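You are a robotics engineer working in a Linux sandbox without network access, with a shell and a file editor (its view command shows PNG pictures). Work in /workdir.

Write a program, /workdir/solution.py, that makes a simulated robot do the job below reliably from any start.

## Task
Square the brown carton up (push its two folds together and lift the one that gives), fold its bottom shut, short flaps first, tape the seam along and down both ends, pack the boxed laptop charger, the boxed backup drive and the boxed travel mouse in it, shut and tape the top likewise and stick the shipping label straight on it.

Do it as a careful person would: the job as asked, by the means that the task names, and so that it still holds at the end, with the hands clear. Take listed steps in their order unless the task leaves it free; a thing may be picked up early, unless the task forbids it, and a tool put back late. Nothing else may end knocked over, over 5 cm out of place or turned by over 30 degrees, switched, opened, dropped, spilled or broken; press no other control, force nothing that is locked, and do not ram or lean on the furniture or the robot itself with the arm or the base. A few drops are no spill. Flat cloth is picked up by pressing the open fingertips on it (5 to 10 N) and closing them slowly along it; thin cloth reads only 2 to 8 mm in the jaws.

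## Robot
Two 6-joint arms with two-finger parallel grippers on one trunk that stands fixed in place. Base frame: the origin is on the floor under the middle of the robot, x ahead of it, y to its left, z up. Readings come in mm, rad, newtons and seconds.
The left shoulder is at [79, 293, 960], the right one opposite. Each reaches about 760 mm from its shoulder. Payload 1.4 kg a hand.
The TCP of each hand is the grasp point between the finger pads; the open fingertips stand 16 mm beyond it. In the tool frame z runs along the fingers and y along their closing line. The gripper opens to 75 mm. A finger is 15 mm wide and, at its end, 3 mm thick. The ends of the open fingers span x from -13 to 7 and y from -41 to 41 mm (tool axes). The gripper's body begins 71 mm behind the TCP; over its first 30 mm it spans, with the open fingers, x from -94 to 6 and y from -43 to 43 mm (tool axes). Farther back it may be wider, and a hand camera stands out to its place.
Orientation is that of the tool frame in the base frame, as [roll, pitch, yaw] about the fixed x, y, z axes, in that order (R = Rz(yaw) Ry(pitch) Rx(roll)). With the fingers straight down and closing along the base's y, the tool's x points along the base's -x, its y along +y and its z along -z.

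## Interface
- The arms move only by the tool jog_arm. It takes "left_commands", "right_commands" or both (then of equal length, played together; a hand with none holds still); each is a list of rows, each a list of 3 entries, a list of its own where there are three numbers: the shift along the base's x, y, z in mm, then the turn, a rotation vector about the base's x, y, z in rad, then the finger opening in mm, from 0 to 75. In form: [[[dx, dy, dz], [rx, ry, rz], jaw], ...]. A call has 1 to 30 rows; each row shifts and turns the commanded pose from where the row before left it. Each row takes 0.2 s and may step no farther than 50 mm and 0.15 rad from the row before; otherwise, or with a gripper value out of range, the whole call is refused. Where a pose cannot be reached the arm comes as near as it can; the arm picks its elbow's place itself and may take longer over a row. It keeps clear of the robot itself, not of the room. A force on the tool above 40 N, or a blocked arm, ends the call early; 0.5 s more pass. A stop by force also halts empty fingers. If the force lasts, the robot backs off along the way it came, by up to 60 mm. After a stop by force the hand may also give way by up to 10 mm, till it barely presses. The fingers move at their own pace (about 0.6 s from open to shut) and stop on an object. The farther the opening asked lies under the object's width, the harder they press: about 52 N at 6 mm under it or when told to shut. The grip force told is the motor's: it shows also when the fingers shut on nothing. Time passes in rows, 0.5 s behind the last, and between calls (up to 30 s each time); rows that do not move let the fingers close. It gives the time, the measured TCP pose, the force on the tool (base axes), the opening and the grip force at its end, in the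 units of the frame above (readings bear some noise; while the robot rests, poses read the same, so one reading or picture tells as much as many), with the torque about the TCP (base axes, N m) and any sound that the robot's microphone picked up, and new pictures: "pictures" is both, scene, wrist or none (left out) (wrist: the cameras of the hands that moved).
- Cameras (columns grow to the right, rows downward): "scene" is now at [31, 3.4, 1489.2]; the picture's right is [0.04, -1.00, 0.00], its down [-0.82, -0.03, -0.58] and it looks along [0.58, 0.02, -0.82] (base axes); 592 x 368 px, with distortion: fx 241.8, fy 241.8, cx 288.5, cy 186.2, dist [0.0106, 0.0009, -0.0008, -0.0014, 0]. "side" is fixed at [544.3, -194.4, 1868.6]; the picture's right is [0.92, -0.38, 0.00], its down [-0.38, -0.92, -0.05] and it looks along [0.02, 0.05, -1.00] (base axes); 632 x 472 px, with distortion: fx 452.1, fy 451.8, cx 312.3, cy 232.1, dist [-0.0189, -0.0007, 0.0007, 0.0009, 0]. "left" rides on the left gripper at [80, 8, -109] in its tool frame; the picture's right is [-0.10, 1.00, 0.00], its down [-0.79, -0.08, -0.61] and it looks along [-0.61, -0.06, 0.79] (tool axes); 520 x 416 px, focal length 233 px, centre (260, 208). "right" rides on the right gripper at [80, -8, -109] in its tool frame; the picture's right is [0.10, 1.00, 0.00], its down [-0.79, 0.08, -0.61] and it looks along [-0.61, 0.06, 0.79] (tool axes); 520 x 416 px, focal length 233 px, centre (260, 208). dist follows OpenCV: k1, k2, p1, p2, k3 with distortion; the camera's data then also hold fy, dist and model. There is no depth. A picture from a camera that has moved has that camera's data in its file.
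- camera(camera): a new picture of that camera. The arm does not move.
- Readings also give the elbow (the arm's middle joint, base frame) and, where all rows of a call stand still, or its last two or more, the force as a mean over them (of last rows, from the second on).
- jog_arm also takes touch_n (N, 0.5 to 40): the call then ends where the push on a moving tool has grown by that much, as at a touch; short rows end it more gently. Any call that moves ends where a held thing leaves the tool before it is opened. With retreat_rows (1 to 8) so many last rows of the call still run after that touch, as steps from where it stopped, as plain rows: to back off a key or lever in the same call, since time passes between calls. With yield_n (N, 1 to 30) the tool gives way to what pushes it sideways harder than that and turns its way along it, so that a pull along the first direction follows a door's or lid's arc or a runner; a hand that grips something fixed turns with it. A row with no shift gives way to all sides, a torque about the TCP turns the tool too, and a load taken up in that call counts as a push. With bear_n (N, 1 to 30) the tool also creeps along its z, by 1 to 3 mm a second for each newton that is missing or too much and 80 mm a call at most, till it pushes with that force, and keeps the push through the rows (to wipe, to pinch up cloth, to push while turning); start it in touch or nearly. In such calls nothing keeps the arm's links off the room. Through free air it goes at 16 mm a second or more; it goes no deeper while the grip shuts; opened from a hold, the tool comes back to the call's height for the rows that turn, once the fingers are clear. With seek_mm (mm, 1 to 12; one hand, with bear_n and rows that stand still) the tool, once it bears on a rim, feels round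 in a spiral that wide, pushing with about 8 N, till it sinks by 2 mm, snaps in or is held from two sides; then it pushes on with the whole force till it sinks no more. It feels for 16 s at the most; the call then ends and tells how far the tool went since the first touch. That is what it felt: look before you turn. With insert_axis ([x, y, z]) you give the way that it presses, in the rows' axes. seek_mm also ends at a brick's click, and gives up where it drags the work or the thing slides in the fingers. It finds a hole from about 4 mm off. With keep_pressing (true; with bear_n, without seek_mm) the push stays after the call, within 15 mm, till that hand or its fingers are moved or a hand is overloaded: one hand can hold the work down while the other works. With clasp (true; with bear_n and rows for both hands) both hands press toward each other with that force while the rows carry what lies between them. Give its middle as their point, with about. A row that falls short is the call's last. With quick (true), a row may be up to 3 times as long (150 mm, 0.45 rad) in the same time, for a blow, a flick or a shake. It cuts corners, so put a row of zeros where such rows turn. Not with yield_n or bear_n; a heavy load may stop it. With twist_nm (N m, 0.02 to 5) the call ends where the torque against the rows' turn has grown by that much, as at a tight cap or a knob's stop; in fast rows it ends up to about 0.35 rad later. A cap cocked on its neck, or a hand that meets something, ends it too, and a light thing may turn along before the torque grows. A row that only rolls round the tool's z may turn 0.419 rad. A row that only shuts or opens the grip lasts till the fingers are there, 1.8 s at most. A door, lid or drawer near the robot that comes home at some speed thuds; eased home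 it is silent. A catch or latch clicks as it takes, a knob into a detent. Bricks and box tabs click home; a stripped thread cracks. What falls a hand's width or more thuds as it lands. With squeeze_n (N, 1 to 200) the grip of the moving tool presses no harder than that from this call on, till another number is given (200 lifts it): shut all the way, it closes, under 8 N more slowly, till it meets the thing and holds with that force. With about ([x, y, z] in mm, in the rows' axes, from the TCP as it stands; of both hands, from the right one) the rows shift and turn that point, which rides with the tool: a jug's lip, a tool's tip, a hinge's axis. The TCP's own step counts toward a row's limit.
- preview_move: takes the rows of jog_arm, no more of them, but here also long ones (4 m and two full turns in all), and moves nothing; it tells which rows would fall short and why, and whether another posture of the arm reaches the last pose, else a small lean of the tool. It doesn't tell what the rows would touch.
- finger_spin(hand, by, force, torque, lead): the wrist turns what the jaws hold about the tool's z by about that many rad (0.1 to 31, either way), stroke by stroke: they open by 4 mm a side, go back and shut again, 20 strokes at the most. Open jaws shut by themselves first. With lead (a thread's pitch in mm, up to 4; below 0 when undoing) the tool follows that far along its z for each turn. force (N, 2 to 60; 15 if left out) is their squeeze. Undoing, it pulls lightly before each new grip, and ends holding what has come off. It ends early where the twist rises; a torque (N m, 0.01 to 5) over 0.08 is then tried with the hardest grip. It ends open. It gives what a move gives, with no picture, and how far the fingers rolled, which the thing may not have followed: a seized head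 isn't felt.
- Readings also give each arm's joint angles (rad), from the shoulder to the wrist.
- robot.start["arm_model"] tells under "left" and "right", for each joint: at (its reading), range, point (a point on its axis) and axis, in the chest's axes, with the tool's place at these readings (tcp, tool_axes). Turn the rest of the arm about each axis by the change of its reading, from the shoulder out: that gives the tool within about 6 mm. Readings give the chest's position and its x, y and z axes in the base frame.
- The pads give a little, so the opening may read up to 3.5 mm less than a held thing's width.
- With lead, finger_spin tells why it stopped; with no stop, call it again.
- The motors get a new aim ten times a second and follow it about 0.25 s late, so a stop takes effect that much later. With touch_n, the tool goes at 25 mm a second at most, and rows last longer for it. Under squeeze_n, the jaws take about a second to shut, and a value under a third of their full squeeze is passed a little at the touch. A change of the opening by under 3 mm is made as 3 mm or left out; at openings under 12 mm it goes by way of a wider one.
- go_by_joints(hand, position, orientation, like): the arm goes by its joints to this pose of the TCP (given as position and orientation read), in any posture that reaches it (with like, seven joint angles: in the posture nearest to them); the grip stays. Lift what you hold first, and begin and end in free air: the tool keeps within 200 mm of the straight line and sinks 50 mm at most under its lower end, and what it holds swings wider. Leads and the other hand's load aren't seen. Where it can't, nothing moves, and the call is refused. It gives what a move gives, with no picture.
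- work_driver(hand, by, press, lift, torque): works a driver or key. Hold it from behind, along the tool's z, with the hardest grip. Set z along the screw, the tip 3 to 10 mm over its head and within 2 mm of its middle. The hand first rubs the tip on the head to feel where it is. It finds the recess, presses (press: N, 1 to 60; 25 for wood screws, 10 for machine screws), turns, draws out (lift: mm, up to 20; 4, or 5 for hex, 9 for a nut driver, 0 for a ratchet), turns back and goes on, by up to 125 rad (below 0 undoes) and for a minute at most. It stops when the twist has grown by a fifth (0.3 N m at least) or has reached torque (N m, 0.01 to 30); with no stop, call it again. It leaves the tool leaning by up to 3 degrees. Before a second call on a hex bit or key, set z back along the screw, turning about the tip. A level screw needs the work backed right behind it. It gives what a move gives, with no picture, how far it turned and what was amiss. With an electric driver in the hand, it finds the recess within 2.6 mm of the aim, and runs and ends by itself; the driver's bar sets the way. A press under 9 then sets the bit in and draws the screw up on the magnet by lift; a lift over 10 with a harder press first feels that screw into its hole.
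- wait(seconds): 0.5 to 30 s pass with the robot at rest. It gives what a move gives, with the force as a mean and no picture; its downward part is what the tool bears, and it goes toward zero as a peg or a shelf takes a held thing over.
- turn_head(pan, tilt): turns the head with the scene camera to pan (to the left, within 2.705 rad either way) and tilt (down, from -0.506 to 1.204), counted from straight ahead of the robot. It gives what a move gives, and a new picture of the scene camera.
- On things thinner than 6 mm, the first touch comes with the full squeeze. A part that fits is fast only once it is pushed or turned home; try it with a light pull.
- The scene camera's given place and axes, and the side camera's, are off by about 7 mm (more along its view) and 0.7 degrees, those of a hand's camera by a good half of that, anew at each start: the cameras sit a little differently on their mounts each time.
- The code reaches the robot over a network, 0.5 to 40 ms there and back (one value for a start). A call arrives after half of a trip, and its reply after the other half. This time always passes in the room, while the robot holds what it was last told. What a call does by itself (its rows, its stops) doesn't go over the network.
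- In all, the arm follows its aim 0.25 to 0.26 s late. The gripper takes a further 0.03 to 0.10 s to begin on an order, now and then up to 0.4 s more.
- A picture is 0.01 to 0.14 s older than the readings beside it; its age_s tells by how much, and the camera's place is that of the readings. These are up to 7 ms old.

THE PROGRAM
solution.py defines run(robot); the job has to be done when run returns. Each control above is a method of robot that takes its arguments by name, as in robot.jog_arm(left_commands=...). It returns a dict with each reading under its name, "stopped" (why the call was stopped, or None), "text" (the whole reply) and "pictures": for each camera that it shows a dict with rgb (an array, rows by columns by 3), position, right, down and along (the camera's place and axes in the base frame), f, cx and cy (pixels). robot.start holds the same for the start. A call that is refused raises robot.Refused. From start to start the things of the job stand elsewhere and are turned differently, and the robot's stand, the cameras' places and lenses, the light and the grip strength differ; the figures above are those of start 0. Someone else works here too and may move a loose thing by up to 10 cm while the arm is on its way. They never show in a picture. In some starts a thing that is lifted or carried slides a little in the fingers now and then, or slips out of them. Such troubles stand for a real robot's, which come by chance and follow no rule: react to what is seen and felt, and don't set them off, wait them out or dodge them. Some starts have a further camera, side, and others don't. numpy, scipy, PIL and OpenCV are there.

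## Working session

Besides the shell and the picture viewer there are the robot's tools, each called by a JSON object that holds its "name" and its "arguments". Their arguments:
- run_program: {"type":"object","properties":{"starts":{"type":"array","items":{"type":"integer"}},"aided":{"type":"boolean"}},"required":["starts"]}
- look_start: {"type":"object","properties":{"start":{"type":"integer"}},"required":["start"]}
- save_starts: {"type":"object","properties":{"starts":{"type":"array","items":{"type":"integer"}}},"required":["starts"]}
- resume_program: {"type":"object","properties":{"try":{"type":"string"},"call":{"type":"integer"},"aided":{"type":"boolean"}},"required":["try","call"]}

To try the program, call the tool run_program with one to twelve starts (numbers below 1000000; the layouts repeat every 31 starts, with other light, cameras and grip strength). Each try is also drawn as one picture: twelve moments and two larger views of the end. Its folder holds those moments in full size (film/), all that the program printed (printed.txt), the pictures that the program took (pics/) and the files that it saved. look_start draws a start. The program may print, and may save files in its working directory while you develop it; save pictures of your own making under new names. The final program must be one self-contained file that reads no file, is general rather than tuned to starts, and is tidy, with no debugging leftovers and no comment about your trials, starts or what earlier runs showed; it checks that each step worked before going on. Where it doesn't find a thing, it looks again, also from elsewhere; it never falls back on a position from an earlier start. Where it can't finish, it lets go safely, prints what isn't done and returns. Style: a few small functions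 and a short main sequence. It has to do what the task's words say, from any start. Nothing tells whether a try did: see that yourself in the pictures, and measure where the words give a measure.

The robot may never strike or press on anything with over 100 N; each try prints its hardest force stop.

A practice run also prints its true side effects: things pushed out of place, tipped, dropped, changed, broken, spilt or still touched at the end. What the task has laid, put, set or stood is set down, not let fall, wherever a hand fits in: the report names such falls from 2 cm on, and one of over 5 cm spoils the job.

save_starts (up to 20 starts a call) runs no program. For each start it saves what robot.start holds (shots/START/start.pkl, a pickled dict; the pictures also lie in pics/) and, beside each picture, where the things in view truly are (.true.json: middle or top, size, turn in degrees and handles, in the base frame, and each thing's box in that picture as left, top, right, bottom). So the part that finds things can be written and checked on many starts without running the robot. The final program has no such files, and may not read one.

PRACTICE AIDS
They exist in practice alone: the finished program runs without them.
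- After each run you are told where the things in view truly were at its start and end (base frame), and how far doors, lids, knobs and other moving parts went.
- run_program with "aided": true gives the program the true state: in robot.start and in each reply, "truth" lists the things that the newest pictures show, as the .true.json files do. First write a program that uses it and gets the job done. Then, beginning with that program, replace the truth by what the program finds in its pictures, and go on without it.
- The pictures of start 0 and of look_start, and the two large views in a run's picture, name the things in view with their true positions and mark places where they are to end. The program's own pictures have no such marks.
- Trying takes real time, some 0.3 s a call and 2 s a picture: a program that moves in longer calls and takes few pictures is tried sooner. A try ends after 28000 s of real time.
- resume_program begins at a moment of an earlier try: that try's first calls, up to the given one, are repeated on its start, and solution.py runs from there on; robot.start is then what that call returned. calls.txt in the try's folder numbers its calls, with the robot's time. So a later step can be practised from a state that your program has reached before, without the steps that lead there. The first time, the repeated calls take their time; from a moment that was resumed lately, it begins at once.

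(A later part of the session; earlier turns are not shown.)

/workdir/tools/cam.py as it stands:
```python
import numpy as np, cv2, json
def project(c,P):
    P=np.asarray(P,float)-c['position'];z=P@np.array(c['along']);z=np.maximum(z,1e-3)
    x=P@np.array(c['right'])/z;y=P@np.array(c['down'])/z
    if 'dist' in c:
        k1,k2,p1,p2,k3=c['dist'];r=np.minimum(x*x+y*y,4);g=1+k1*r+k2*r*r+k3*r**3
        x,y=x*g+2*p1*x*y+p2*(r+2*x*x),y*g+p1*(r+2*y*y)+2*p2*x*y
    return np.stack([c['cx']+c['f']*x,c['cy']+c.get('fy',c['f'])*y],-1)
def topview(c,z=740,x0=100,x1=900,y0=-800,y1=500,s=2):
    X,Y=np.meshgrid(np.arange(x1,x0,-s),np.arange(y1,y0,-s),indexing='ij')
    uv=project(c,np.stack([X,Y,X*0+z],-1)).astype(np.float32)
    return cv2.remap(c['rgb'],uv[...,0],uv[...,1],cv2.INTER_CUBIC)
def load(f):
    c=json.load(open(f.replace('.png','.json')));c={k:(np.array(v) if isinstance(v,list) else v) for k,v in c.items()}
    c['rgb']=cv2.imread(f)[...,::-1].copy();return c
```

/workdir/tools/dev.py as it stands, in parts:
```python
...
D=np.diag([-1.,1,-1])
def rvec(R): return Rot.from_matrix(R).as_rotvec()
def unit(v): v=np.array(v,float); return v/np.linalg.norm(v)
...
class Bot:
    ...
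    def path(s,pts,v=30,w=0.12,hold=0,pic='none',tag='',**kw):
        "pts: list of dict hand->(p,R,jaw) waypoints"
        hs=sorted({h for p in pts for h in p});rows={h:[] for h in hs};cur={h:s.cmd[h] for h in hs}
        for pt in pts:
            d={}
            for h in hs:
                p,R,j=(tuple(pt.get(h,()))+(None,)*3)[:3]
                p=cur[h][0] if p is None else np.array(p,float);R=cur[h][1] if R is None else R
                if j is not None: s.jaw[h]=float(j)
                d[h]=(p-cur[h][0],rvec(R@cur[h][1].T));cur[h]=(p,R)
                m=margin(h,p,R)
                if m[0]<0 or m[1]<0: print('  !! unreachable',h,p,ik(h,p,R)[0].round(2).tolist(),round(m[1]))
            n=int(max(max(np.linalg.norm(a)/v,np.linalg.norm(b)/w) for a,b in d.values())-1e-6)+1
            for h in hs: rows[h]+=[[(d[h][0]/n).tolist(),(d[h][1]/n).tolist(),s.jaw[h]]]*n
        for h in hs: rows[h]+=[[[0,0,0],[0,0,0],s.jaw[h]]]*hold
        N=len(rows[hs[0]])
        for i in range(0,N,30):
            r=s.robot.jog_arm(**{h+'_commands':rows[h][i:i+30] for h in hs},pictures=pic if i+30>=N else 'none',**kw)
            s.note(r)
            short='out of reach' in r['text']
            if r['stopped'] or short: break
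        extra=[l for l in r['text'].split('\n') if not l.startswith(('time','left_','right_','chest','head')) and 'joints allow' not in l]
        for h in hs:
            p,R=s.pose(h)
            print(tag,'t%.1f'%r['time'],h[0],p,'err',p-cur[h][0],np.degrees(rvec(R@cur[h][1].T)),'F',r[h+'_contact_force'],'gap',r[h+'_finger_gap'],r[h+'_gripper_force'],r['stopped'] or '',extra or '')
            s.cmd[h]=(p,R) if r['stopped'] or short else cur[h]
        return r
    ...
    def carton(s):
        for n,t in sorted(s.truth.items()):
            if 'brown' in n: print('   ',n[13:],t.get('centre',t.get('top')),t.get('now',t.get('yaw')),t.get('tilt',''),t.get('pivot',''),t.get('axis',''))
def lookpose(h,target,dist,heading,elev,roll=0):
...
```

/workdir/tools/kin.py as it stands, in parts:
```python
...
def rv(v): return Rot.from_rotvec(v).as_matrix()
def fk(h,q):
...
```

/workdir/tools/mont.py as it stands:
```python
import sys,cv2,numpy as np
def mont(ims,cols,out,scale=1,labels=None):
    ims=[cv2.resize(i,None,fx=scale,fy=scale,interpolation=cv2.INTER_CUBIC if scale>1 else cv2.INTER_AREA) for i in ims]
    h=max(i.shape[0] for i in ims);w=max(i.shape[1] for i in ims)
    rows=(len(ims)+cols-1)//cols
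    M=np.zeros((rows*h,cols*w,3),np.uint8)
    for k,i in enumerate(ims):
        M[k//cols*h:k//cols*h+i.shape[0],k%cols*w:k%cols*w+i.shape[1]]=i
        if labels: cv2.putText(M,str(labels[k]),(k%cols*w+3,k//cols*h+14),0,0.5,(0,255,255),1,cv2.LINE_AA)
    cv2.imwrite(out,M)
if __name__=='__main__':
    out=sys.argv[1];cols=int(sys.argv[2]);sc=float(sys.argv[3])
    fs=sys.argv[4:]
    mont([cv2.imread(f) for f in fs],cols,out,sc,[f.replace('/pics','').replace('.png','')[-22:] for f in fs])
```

```bash
cd /workdir
grep -n -m3 -B1 'leant\|stop' runs/009_start1/printed.txt | cut -c1-330; python3 - <<'E'
s=open('tools/dev.py').read()
s=s.replace("def rvec(R)","def log(*a):\n    with open('log.txt','a') as f: print(*a,file=f)\ndef rvec(R)")
s=s.replace("print('  !!","log('  !!").replace("print(tag,","log(tag,").replace("print('   ',","log('   ',")
open('tools/dev.py','w').write(s)
E
cat > tools/ba0.py <<'E'
import sys; sys.path.insert(0,'/workdir/tools')
from dev import *
from cam import *
import pickle,itertools
from scipy.optimize import least_squares
np.set_printoptions(precision=2)
COR=np.array(list(itertools.product([-.5,.5],repeat=3)))
def obs(r,h):
    out=[];H,W=r['pictures'][h]['rgb'].shape[:2]
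    for t in r['truth']:
        if 'box' in t and t['name'] in('boxed laptop charger','boxed backup drive','boxed travel mouse','shipping label'):
            P=(COR*t['size'])@rv([0,0,np.radians(t['yaw'])]).T+t['centre'];bx=np.array(t['box'],float)
            out.append((P,bx,np.array([bx[0]>1,bx[1]>1,bx[2]<W-2,bx[3]<H-2])))
    return out
def moved(c,d):
    c=dict(c);R=rv(d[3:]);c['position']=c['position']+d[:3]
    for k in('right','down','along'): c[k]=R@c[k]
    return c
if __name__=='__main__':
  data=pickle.load(open(sys.argv[1]+'/data.pkl','rb'))
  for h,r in data:
    O=obs(r,h);c=r['pictures'][h]
    def res(d):
        e=[]
        for P,bx,ok in O:
            uv=project(moved(c,d),P);e+=list((np.r_[uv.min(0),uv.max(0)]-bx)[ok])
        return np.array(e)
    if len(O)<3: print(h,'few',len(O));continue
    s=least_squares(res,np.zeros(6),x_scale=[1,1,1,.005,.005,.005],loss='soft_l1')
    R=np.column_stack([c['right'],c['down'],c['along']])
    print(h,len(s.fun),s.x[:3],np.degrees(s.x[3:]),'rms %.2f'%np.std(s.fun),np.array(r.get(h+'_joint angles',[])))
E
python3 tools/ba0.py runs/009_start3
```

```text
1: t3.5 l [241.8 425.2 987.9] err [ -8.2 -24.8   7.9] [-3.   2.  -1.9] F [0.3, -3.9, 1.8] gap 74.9 0.1 stopped in row 14 (left hand): the arm was blocked (forearm on something outside); the commanded pose is now the measured one ['the left forearm leant on something, up to 44 N', 'hardest press of base, trunk or arm so far: 43 N
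2: t3.5 r [ 254.5 -494.5  979.1] err [ 4.5  5.5 -0.9] [-0.4 -0.1 -0.7] F [0.7, -0.4, 0.5] gap 75.1 0.0 stopped in row 14 (left hand): the arm was blocked (forearm on something outside); the commanded pose is now the measured one ['the left forearm leant on something, up to 44 N', 'hardest press of base, trunk or arm so far: 43 N
3: t9.2 l [451.1  17.4 954.4] err [ 5.5  2.3 -1.6] [-0.3  0.2  1.2] F [-1.0, 0.8, -0.4] gap 75.1 0.1  ['the left forearm leant on something, up to 15 N', 'hardest press of base, trunk or arm so far: 43 N', 'stops so far: 1']
scene few 0
left few 0
left few 0
left few 0
left few 0
left few 0
left few 0
left few 0
left few 0
left few 0
left few 0
left few 0
left few 0
left few 0
left few 0
right few 0
right few 0
right few 0
right few 0
right few 0
right few 0
right few 0
right few 0
right few 0
right few 0
right few 0
right few 0
right few 0
right few 0
```

```bash
cd /workdir; python3 - <<'E'
import pickle
d=pickle.load(open('runs/009_start3/data.pkl','rb'))
print(d[1][1].keys(), d[1][1]['truth'][:2], d[0][1].keys())
E
ls runs/009_start3/pics | head -20; python3 tools/mont.py v/a.png 5 0.7 $(ls runs/009_start3/pics/*_{left,right}.png | sed -n '2,8p;17,24p')
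```

```text
dict_keys(['stopped', 'text', 'time', 'left_position', 'left_orientation', 'left_contact_force', 'left_mean force', 'left_ft_torque', 'left_finger_gap', 'left_gripper_force', 'left_joint angles', 'left_elbow', 'right_position', 'right_orientation', 'right_contact_force', 'right_mean force', 'right_ft_torque', 'right_finger_gap', 'right_gripper_force', 'right_joint angles', 'right_elbow', "left joints allow a turn about the tool's z of", 'chest position', 'chest axes', 'head pan, tilt', 'truth', 'pictures']) [{'name': 'brown carton', 'centre': [465.0, -90.0, 742.0], 'size': [210.0, 91.0, 4.0], 'yaw': -64.0, 'tilt': 0, 'foot_top_z': [740.0, 743.0]}, {'name': 'boxed laptop charger', 'centre': [390.0, 225.0, 757.0], 'size': [120.0, 55.0, 34.0], 'yaw': -94.0, 'tilt': 0, 'foot_top_z': [740.0, 774.0]}] dict_keys(['stopped', 'text', 'taken', 'truth', 'pictures'])
000_left.json
000_left.png
000_right.json
000_right.png
000_scene.json
000_scene.png
000_side.json
000_side.png
002_scene.json
002_scene.png
003_left.json
003_left.png
005_left.json
005_left.png
006_left.json
006_left.png
007_left.json
007_left.png
009_left.json
009_left.png
```

View /workdir/v/a.png

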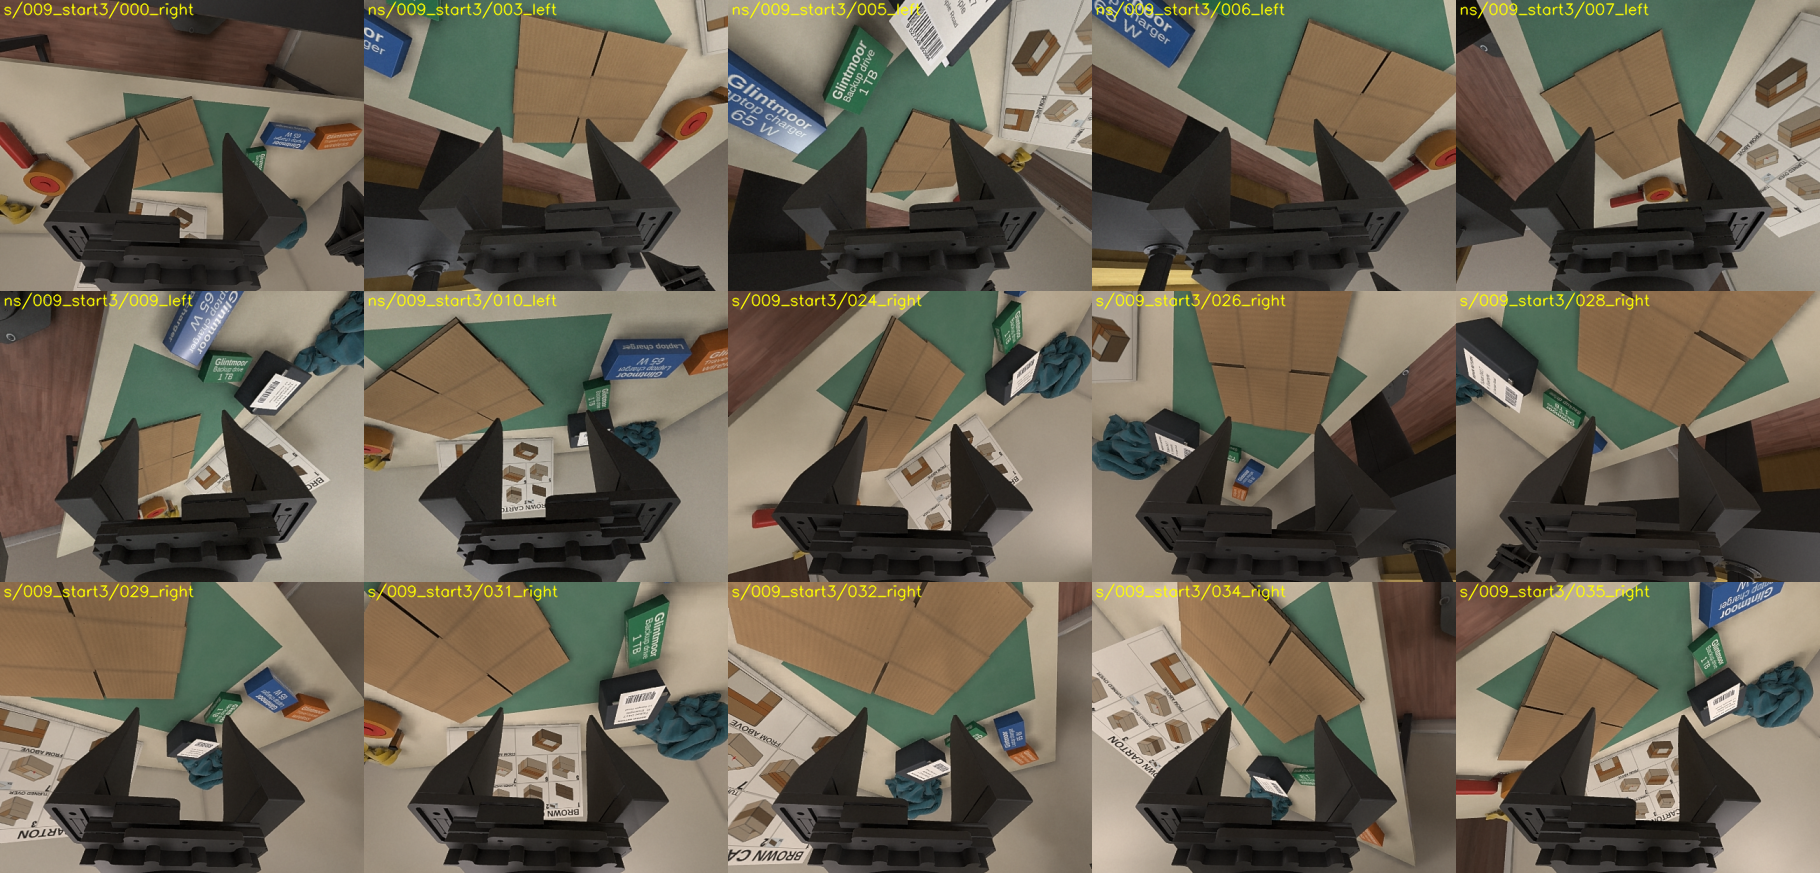

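```bash
cd /workdir; cat > tools/col.py <<'E'
import sys; sys.path.insert(0,'/workdir/tools')
from dev import *
from cam import *
import pickle,json,glob
np.set_printoptions(precision=2)
def truth(s):
    T={}
    for f in glob.glob(f'/workdir/shots/{s}/pics/*.true.json'):
        for t in json.load(open(f))['things']: T[t['name']]=t
    return T
if __name__=='__main__':
  rows={}
  for s in range(31):
    st=pickle.load(open(f'shots/{s}/start.pkl','rb'));T=truth(s)
    for cam in('side','scene'):
        c=st['pictures'][cam];tv=topview(c,x0=380,x1=700,y0=-600,y1=400,s=3).reshape(-1,3).astype(float)
        tv=tv[tv.min(1)>40];L=np.log(tv+1);br=L.mean(1)
        W=np.median(tv[(br>np.percentile(br,65))&(br<np.percentile(br,92))],0)
        def samp(P):
            uv=project(c,P).round().astype(int);v=np.median(c['rgb'][uv[:,1].clip(0,c['rgb'].shape[0]-1),uv[:,0].clip(0,c['rgb'].shape[1]-1)],0)
            l=np.log((v+4)/(W+4));return np.array([l[0]-l[1],l[2]-l[1],l.mean()])
        g=np.array([[i,j,0] for i in np.linspace(-.4,.4,9) for j in np.linspace(-.4,.4,9)])
        for n in('boxed laptop charger','boxed backup drive','boxed travel mouse','brown carton inside'):
            t=T[n]
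            if 'inside' in n: P=g*[200,150,0]@rv([0,0,np.radians(t['yaw'])]).T+np.r_[t['top'][:2],750]
            else: P=(g+[0,0,.5])*t['size']@rv([0,0,np.radians(t['yaw'])]).T+t['centre']
            rows.setdefault((cam,n),[]).append(samp(P))
        rows.setdefault((cam,'W'),[]).append(W)
  for k,v in rows.items(): print(k,*np.percentile(v,[0,15,50,85,100],axis=0).T)
E
python3 tools/col.py
python3 - <<'E'
import sys;sys.path.insert(0,'/workdir/tools')
from cam import *
c=load('/workdir/runs/009_start3/pics/010_left.png')
a=topview(load('/workdir/runs/009_start1/pics/002_scene.png'),x0=240,x1=760,y0=-620,y1=420,s=0.8)
b=topview(load('/workdir/shots/1/pics/000_side.png'),x0=240,x1=760,y0=-620,y1=420,s=0.8)
im=np.vstack([a,b])[...,::-1].copy()
for k in(0,1):
  for x in range(300,760,100):
    for y in range(-600,420,100): cv2.circle(im,(int((420-y)/.8),int((760-x)/.8)+k*650),2,(0,0,255),-1)
cv2.imwrite('/workdir/v/a.png',im)
E
```

```text
('side', 'boxed laptop charger') [-0.54 -0.5  -0.39 -0.07 -0.03] [0.03 0.11 0.54 0.59 0.63] [-1.17 -0.95 -0.71 -0.54 -0.41]
('side', 'boxed backup drive') [-0.81 -0.7  -0.5  -0.34 -0.06] [-0.25 -0.24 -0.17 -0.08  0.1 ] [-1.02 -0.84 -0.63 -0.5  -0.2 ]
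('side', 'boxed travel mouse') [-0.05  0.35  0.4   0.47  0.51] [-0.58 -0.52 -0.4  -0.33  0.07] [-1.13 -0.6  -0.47 -0.35 -0.16]
('side', 'brown carton inside') [0.15 0.16 0.17 0.18 0.19] [-0.22 -0.22 -0.21 -0.2  -0.18] [-0.58 -0.51 -0.44 -0.38 -0.35]
('side', 'W') [136.  150.  179.  192.5 228. ] [129.  144.5 166.  184.  220. ] [102.  118.5 142.  161.  207. ]
('scene', 'boxed laptop charger') [-0.52 -0.38 -0.24 -0.15 -0.07] [0.16 0.27 0.37 0.49 0.57] [-0.92 -0.7  -0.36 -0.18  0.03]
('scene', 'boxed backup drive') [-0.46 -0.33 -0.21 -0.04 -0.01] [-0.2  -0.12 -0.02  0.08  0.12] [-1.33 -1.21 -0.52 -0.11  0.12]
('scene', 'boxed travel mouse') [-0.03 -0.01  0.34  0.42  0.45] [-0.55 -0.47 -0.36  0.03  0.07] [-1.58 -1.35 -0.55 -0.34 -0.17]
('scene', 'brown carton inside') [-0.03  0.14  0.17  0.18  0.2 ] [-0.27 -0.24 -0.22 -0.18  0.02] [-1.21 -0.57 -0.41 -0.34 -0.31]
('scene', 'W') [133.  155.  163.  178.5 229. ] [131.  150.  157.  173.5 205. ] [117.  124.5 135.  154.5 194. ]
```

View /workdir/v/a.png

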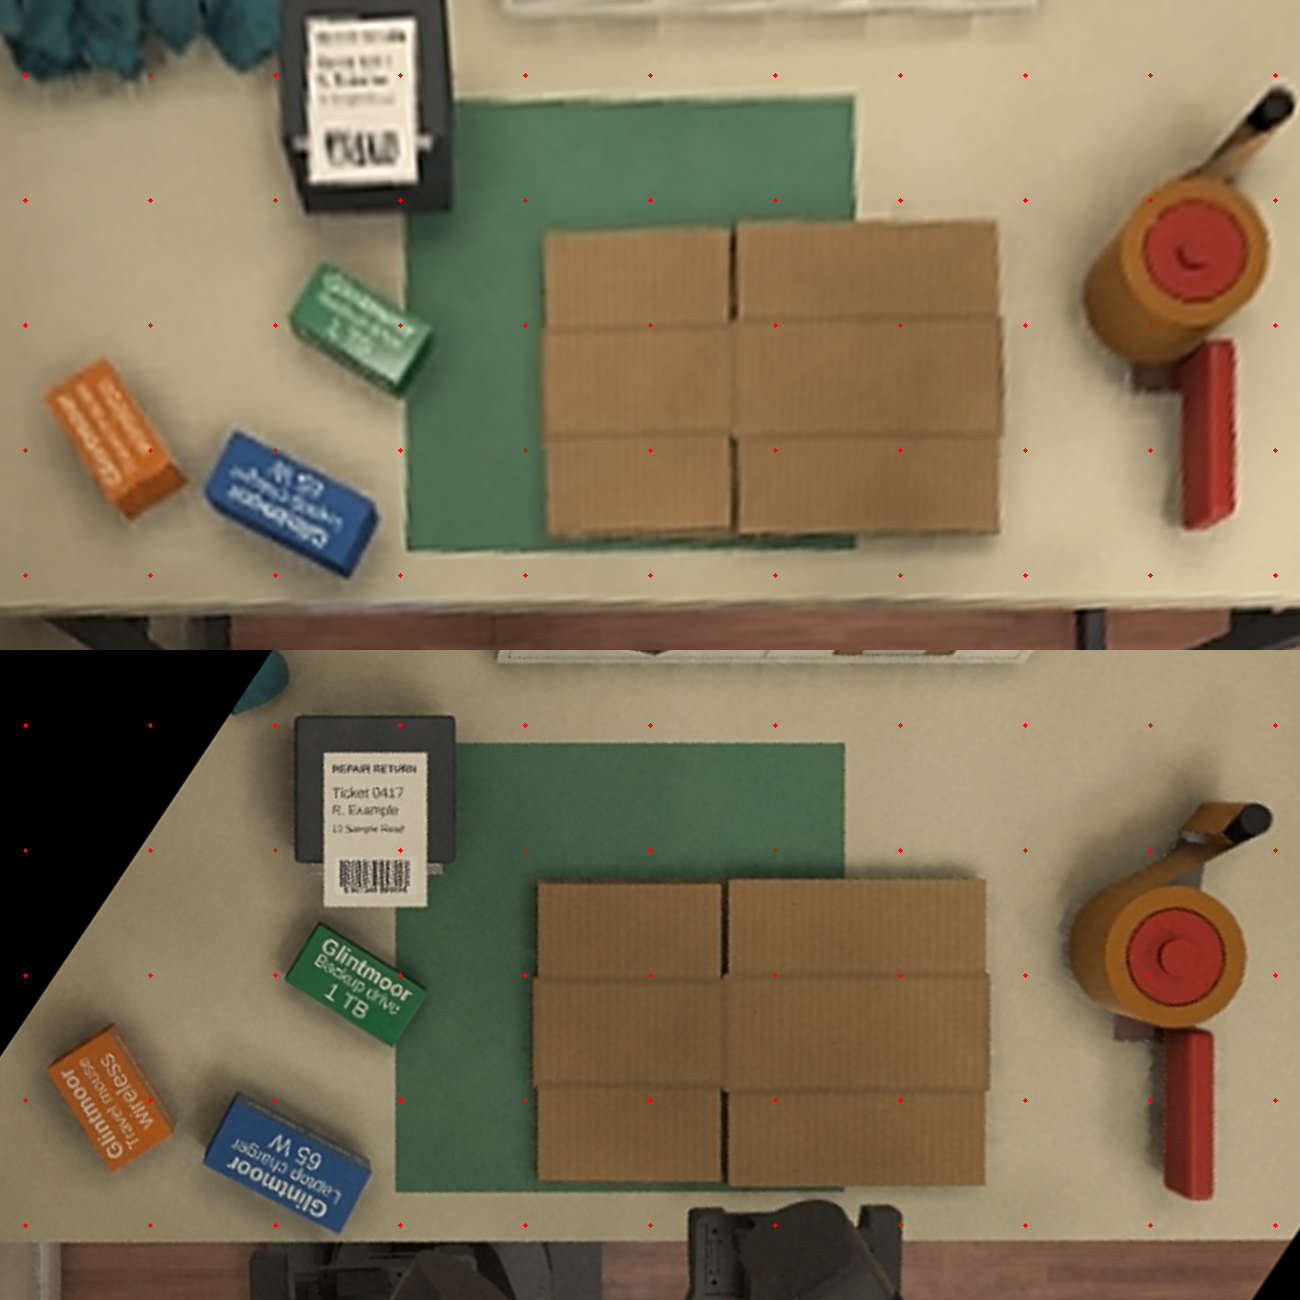

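```bash
cd /workdir
cat > tools/edge.py <<'E'
import sys; sys.path.insert(0,'/workdir/tools')
from dev import *
from cam import *
import pickle,itertools
from scipy.optimize import least_squares
from scipy.ndimage import map_coordinates
np.set_printoptions(precision=2)
def tone(c):
    tv=topview(c,x0=380,x1=700,y0=-600,y1=400,s=5).reshape(-1,3).astype(float);tv=tv[tv.min(1)>40]
    br=tv.min(1);W=np.median(tv[(br>np.percentile(br,80))&(br<np.percentile(br,95))],0)
    im=cv2.GaussianBlur(c['rgb'].astype(np.float32),(0,0),0.8);L=np.log((im+4)/(W+4))
    c['im']=im;c['a']=L[...,0]-L[...,1];c['b']=L[...,2]-L[...,1];c['l']=L.mean(2)
    a,b,l=c['a'],c['b'],c['l']
    c['cls']=dict(mat=(a<-.22)&(a>-.65)&(abs(b)<.16)&(l>-1.3),table=(abs(a)<.09)&(abs(b)<.12)&(l>-.55),card=(a>.1)&(a<.3)&(b<-.12)&(b>-.38)&(l>-1.1),
      blue=(b>.25),orange=(a>.3)&(b<-.3),drive=(a<-.5)&(b<-.1),dark=(l<-.9)&(abs(a)<.25)&(abs(b)<.3),white=(l>-.3)&(abs(a)<.1)&(b>-.05),floor=(a>.15)&(b>-.1))
    c['cls']['ground']=c['cls']['mat']|c['cls']['table']
def hits(c,A,B,N,ci,co,reach,step=8):
    "edge A-B (arrays), N points to inside"
    n=max(2,int(np.linalg.norm(B-A)/step));P=A+np.linspace(.05,.95,n)[:,None]*(B-A)
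    P=P[(P-c['position'])@c['along']>40]
    if not len(P): return np.zeros((0,7))
    uv=project(c,P);d=project(c,P+unit(B-A))-uv;d/=np.linalg.norm(d,axis=1)[:,None];nn=d[:,::-1]*[1,-1]
    nn*=-np.sign(((project(c,P+N)-uv)*nn).sum(1))[:,None]
    t=np.arange(-reach-3,reach+3.1,.5);S=(uv[:,None]+t[None,:,None]*nn[:,None]).astype(np.float32)
    def g(im): return cv2.remap(im.astype(np.float32),S[...,0],S[...,1],cv2.INTER_LINEAR)
    I,O,C=g(c['cls'][ci]),g(c['cls'][co]),g(c['im'])
    G=np.linalg.norm(C[:,7:-5]-C[:,5:-7],axis=2);sc=I[:,:-12]*O[:,12:]*G
    k=sc.argmax(1).clip(1,sc.shape[1]-2);i=np.arange(len(P));g0,g1,g2=G[i,k-1],G[i,k],G[i,k+1]
    ok=(sc[i,k]>5)&(g1>=g0)&(g1>=g2)
    tt=t[k+6]+.25*(g0-g2)/np.minimum(g0-2*g1+g2,-1e-3)
    return np.c_[P,uv+tt[:,None]*nn,nn][ok]
def poly(Q):
    Q=np.array(Q,float);m=Q.mean(0);return [(Q[i],Q[(i+1)%len(Q)],unit(m-(Q[i]+Q[(i+1)%len(Q)])/2)) for i in range(len(Q))]
SQ=np.array([[1,1,0],[1,-1,0],[-1,-1,0],[-1,1,0]])*.5
def silhouette(eye,C,R,size):
    out=[];h=np.array(size)/2;e=R.T@(eye-C)
    for k in range(3):
        i,j=(k+1)%3,(k+2)%3
        for si in(-1,1):
            for sj in(-1,1):
                if (si*e[i]>h[i])!=(sj*e[j]>h[j]):
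                    m=np.zeros(3);m[i]=si*h[i];m[j]=sj*h[j];d=np.eye(3)[k]*h[k]
                    out.append((C+R@(m-d),C+R@(m+d),-R@unit(m)))
    return out
E
cat > tools/ba1.py <<'E'
from edge import *
from col import truth
run=sys.argv[1];data=pickle.load(open(run+'/data.pkl','rb'))
T={}
for h,r in data:
    for t in r['truth']: T[t['name']]=t
views=[]
for h,r in data:
    c=dict(r['pictures'][h]);tone(c);c['h']=h;c['c0']={k:c[k] for k in('position','right','down','along')}
    if h!='scene':
        c['p']=np.array(r[h+'_position']);c['R']=Rot.from_euler('xyz',r[h+'_orientation']).as_matrix()
        c['q']=np.delete(r[h+'_joint angles'],2);c['F']=r[h+'_mean force'];c['M']=r[h+'_ft_torque']
    views.append(c)
# mat guess
c=views[0];tv=topview(dict(c,rgb=c['cls']['mat'].astype(np.uint8)),x0=200,x1=800,y0=-400,y1=300,s=2)
tv=cv2.morphologyEx(tv,cv2.MORPH_OPEN,np.ones((9,9)));n,lab,stt,_=cv2.connectedComponentsWithStats(tv);i,j=np.nonzero(lab==1+stt[1:,4].argmax())
mat0=np.array([800-2*i.min()-180,300-2*j.max()+180,0.]);print('mat0',mat0)
def place(c,d):
    R=rv(d[3:]);c['position']=c['c0']['position']+d[:3]
    for k in('right','down','along'): c[k]=R@c['c0'][k]
def collect(c,mat,reach):
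    H=[];M=rv([0,0,mat[2]]);m0=np.r_[mat[:2],740]
    Hm=np.vstack([hits(c,A,B,N,'mat','table',reach) for A,B,N in poly(SQ*360@M.T+m0)]);Hm[:,:3]=(Hm[:,:3]-m0)@M
    for n,k in(('boxed laptop charger','blue'),('boxed backup drive','drive'),('boxed travel mouse','orange')):
        t=T[n];H+=[hits(c,A,B,N,k,'ground',reach) for A,B,N in silhouette(c['position'],np.array(t['centre']),rv([0,0,np.radians(t['yaw'])]),t['size'])]
    t=T['shipping label'];H+=[hits(c,A,B,N,'white','dark',reach) for A,B,N in poly(SQ*t['size']@rv([0,0,np.radians(t['yaw'])]).T+t['centre'])]
    t=T['brown carton'];Rc=rv([0,0,np.radians(t['yaw'])]);C=np.array(t['centre'])
    e=Rc.T@(c['position']-C)
    for a,b,N in[([47,121.5,10.5],[252,121.5,10.5],[0,-1,0]),([47,-121.5,10.5],[252,-121.5,10.5],[0,1,0]),([252,-121,10.5],[252,121,10.5],[-1,0,0]),([-102,-117,5.5],[-102,117,5.5],[1,0,0])]:
        if (e-a)@N>0: H.append(hits(c,C+Rc@a,C+Rc@b,Rc@N,'card','ground',reach))
    c['Hm']=Hm;c['H']=np.vstack(H)
def resid(c,mat):
    P=np.vstack([c['Hm'][:,:3]@rv([0,0,mat[2]]).T+np.r_[mat[:2],740],c['H'][:,:3]]);H=np.vstack([c['Hm'],c['H']])
    return ((project(c,P)-H[:,3:5])*H[:,5:]).sum(1)
def jointmodel(c,x):
    "x: 6 offsets, 6 mount"
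    P0,R0,A0=fk(c['h'],c['q']);P,R,_=fk(c['h'],c['q']+x[:6]);dR=R@R0.T
    pos=P[-1]+dR@(c['c0']['position']-P0[-1])+R@x[6:9]
    return np.r_[pos-c['c0']['position'],rvec(rv(R@x[9:12])@dR)]
x=np.r_[mat0,np.zeros(6+24)];sig=np.r_[50,50,.2,[7]*3,[.012]*3,([.04]*6+[4]*3+[.007]*3)*2]
def setall(x):
    for c in views: place(c,x[3:9] if c['h']=='scene' else jointmodel(c,x[9:21] if c['h']=='left' else x[21:]))
for reach in(25,15,8,5,4):
    setall(x)
    for c in views: collect(c,x[:3],reach)
    def f(y):
        setall(y);return np.r_[np.concatenate([resid(c,y[:3]) for c in views]),(y-np.r_[mat0,np.zeros(30)])/sig]
    s=least_squares(f,x,x_scale=sig,loss='cauchy',f_scale=reach/4,max_nfev=15);x=s.x
    print(reach,len(s.fun),np.median(abs(s.fun)))
print('mat',x[:3],'scene',x[3:6],np.degrees(x[6:9]))
for k in(9,21): print('off',np.degrees(x[k:k+6]),'mount',x[k+6:k+9],np.degrees(x[k+9:k+12]))
setall(x);out=[]
for c in views[1:]:
    xx=x[9:21] if c['h']=='left' else x[21:];r0=resid(c,x[:3])
    def f(d):
        place(c,jointmodel(c,xx+np.r_[d,np.zeros(6)]));return np.r_[resid(c,x[:3]),d/0.01]
    d=np.zeros(6)
    for reach in(6,3):
        f(d);collect(c,x[:3],reach);s=least_squares(f,d,x_scale=.01,loss='cauchy',f_scale=.7);d=s.x
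    P0,R0,_=fk(c['h'],c['q']);P,R,_=fk(c['h'],c['q']+xx[:6]+d);P1=fk(c['h'],c['q']+xx[:6])[0]
    print(c['h'][0],len(r0),'%.2f %.2f'%(np.median(abs(r0)),np.median(abs(s.fun))),'dq',np.degrees(d),'tcp err',P[-1]-P0[-1],'vs model',P[-1]-P1[-1],'ang %.1f'%np.degrees(np.linalg.norm(rvec(R@R0.T))))
E
cd tools; time python3 ba1.py ../runs/009_start3
```

```text
mat0 [502.   6.   0.]
25 4899 0.9098171838715716
15 5491 0.7666129170017968
8 5323 0.7141929648325045
5 5304 0.6501601706997358
4 5160 0.586735274602554
mat [499.63 -27.84  -0.  ] scene [-12.54   7.26  12.48] [ 0.03  0.16 -0.54]
off [-0.95  1.46 -0.78  1.96  0.38 -2.21] mount [-7.03  1.77 -0.26] [-0.34  0.22 -0.02]
off [-1.    0.69 -0.07 -0.83 -2.06 -2.08] mount [ 5.92  0.12 -0.18] [-0.37 -0.99 -0.01]
l 137 1.75 0.19 dq [-0.29 -0.1   0.02  0.3   0.15 -0.04] tcp err [ 3.15 12.33 -8.76] vs model [0.65 3.12 0.38] ang 3.0
l 116 0.46 0.14 dq [-0.18  0.69 -0.75  0.36 -0.54  0.15] tcp err [  1.11   8.13 -10.83] vs model [ 1.75 -0.75 -1.41] ang 2.7
l 151 0.46 0.15 dq [-0.1  -0.03 -0.01  0.15  0.07 -0.1 ] tcp err [ 1.3  10.27 -7.4 ] vs model [0.12 1.12 0.21] ang 2.8
l 123 0.40 0.10 dq [-0.14 -0.15  0.02  0.22  0.05  0.06] tcp err [ 2.63 12.74 -7.5 ] vs model [-0.04  1.65  1.  ] ang 3.0
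l 161 0.57 0.17 dq [-0.8  -0.2   0.74 -0.85 -0.31 -0.8 ] tcp err [ 2.91 12.69 -5.65] vs model [ 1.76  3.45 -2.13] ang 3.6
l 210 0.47 0.30 dq [-0.16 -0.11  1.19 -1.29  0.5  -0.37] tcp err [ 3.49 13.1  -9.75] vs model [ 1.19  2.72 -3.95] ang 4.0
l 188 1.35 0.33 dq [ 0.49  0.11 -0.36  0.28  0.83  0.58] tcp err [-0.22  9.77 -5.74] vs model [-0.34 -1.48  0.73] ang 3.3
l 158 0.49 0.28 dq [ 0.65  0.01 -0.22  0.03  0.63  0.68] tcp err [-1.87  7.73 -7.91] vs model [-0.95 -3.68  0.67] ang 2.9
l 171 0.77 0.26 dq [ 0.49  0.09 -0.16  0.15  0.25  0.49] tcp err [-2.61  7.34 -6.31] vs model [-0.93 -2.64  0.09] ang 3.0
l 157 1.88 0.19 dq [ 0.09 -0.37 -0.09  0.11  0.04  0.39] tcp err [-0.71 10.6  -4.37] vs model [-0.62 -0.59  3.21] ang 2.7
l 160 0.65 0.45 dq [ 0.32  0.64 -1.25  0.96  0.15  0.38] tcp err [-1.35  8.09 -7.46] vs model [ 0.76 -2.67  1.  ] ang 3.5
l 157 0.38 0.12 dq [-0.13  0.21 -0.17  0.03 -0.3  -0.  ] tcp err [ 0.57  9.05 -8.98] vs model [ 0.56 -0.17 -0.73] ang 2.8
l 207 0.37 0.27 dq [ 0.85 -0.01 -0.1  -0.05  0.5   0.79] tcp err [-2.69  5.39 -4.18] vs model [-0.72 -4.04  0.46] ang 2.9
l 202 0.48 0.24 dq [ 0.4  -0.08  0.32 -0.34  0.3   0.34] tcp err [-1.85  8.39 -5.05] vs model [-0.8  -1.38 -0.94] ang 3.2
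r 183 0.94 0.26 dq [-0.28 -0.48  1.62 -1.95 -0.41 -0.41] tcp err [ 0.84 -0.2  -3.88] vs model [-0.79 -0.76 -3.67] ang 2.6
r 217 0.51 0.19 dq [ 0.64 -0.25  0.13 -0.02  0.6   0.84] tcp err [ 3.18  3.2  -3.03] vs model [-1.81  2.17  1.09] ang 1.7
r 142 0.62 0.30 dq [ 0.95 -0.56  0.22  0.13  1.3   0.88] tcp err [ 1.44  3.18 -0.54] vs model [-2.94  1.74  2.3 ] ang 1.5
r 208 0.36 0.25 dq [ 0.13  0.11 -0.29  0.33  0.24  0.05] tcp err [ 4.04 -0.07 -3.01] vs model [-0.19  0.23  0.4 ] ang 1.9
r 161 0.41 0.22 dq [-0.02  0.23 -0.11 -0.07  0.24  0.39] tcp err [ 4.97 -0.95 -6.18] vs model [ 1.13  0.05 -1.17] ang 1.7
r 218 0.67 0.18 dq [ 0.55 -0.   -0.13  0.01  0.67  0.61] tcp err [ 4.25  1.19 -4.36] vs model [-0.85  2.69  0.57] ang 1.7
r 177 0.47 0.15 dq [ 0.63  0.82  0.32 -1.08  0.87  0.64] tcp err [ 2.83  3.16 -9.11] vs model [ 0.    2.58 -4.03] ang 1.5
r 181 0.56 0.29 dq [ 0.11 -0.2   0.98 -0.88  0.51  0.11] tcp err [ 2.05 -0.88 -6.35] vs model [-0.27 -1.4  -3.08] ang 1.6
r 230 1.05 0.20 dq [ 0.25 -0.1  -0.26  0.13  0.09  0.2 ] tcp err [ 4.72 -0.05  0.23] vs model [0.55 1.55 1.81] ang 2.3
r 213 1.03 0.24 dq [ 0.36 -0.08 -0.01  0.07  0.16  0.13] tcp err [ 2.83  1.49 -2.57] vs model [-1.13  1.61  0.5 ] ang 2.2
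r 171 0.96 0.34 dq [ 0.93  0.14 -0.14  0.1   1.4   1.  ] tcp err [ 2.3   3.31 -5.4 ] vs model [-3.25  2.92 -0.47] ang 1.2
r 128 1.54 0.26 dq [ 1.14 -0.02  0.1   0.18  0.94  0.88] tcp err [-0.14  5.25 -4.54] vs model [-4.68  3.8  -0.29] ang 1.8
r 207 0.94 0.22 dq [ 0.4   0.08 -0.15  0.24  0.35 -0.01] tcp err [ 2.63  0.82 -2.79] vs model [-1.19  1.17 -0.14] ang 2.1
r 151 0.55 0.19 dq [-0.14 -0.24  1.24 -1.61 -0.04 -0.34] tcp err [ 0.91 -0.8  -4.27] vs model [-0.4  -1.25 -2.75] ang 2.2
real	0m14.965s
user	0m18.242s
sys	0m0.363s
```

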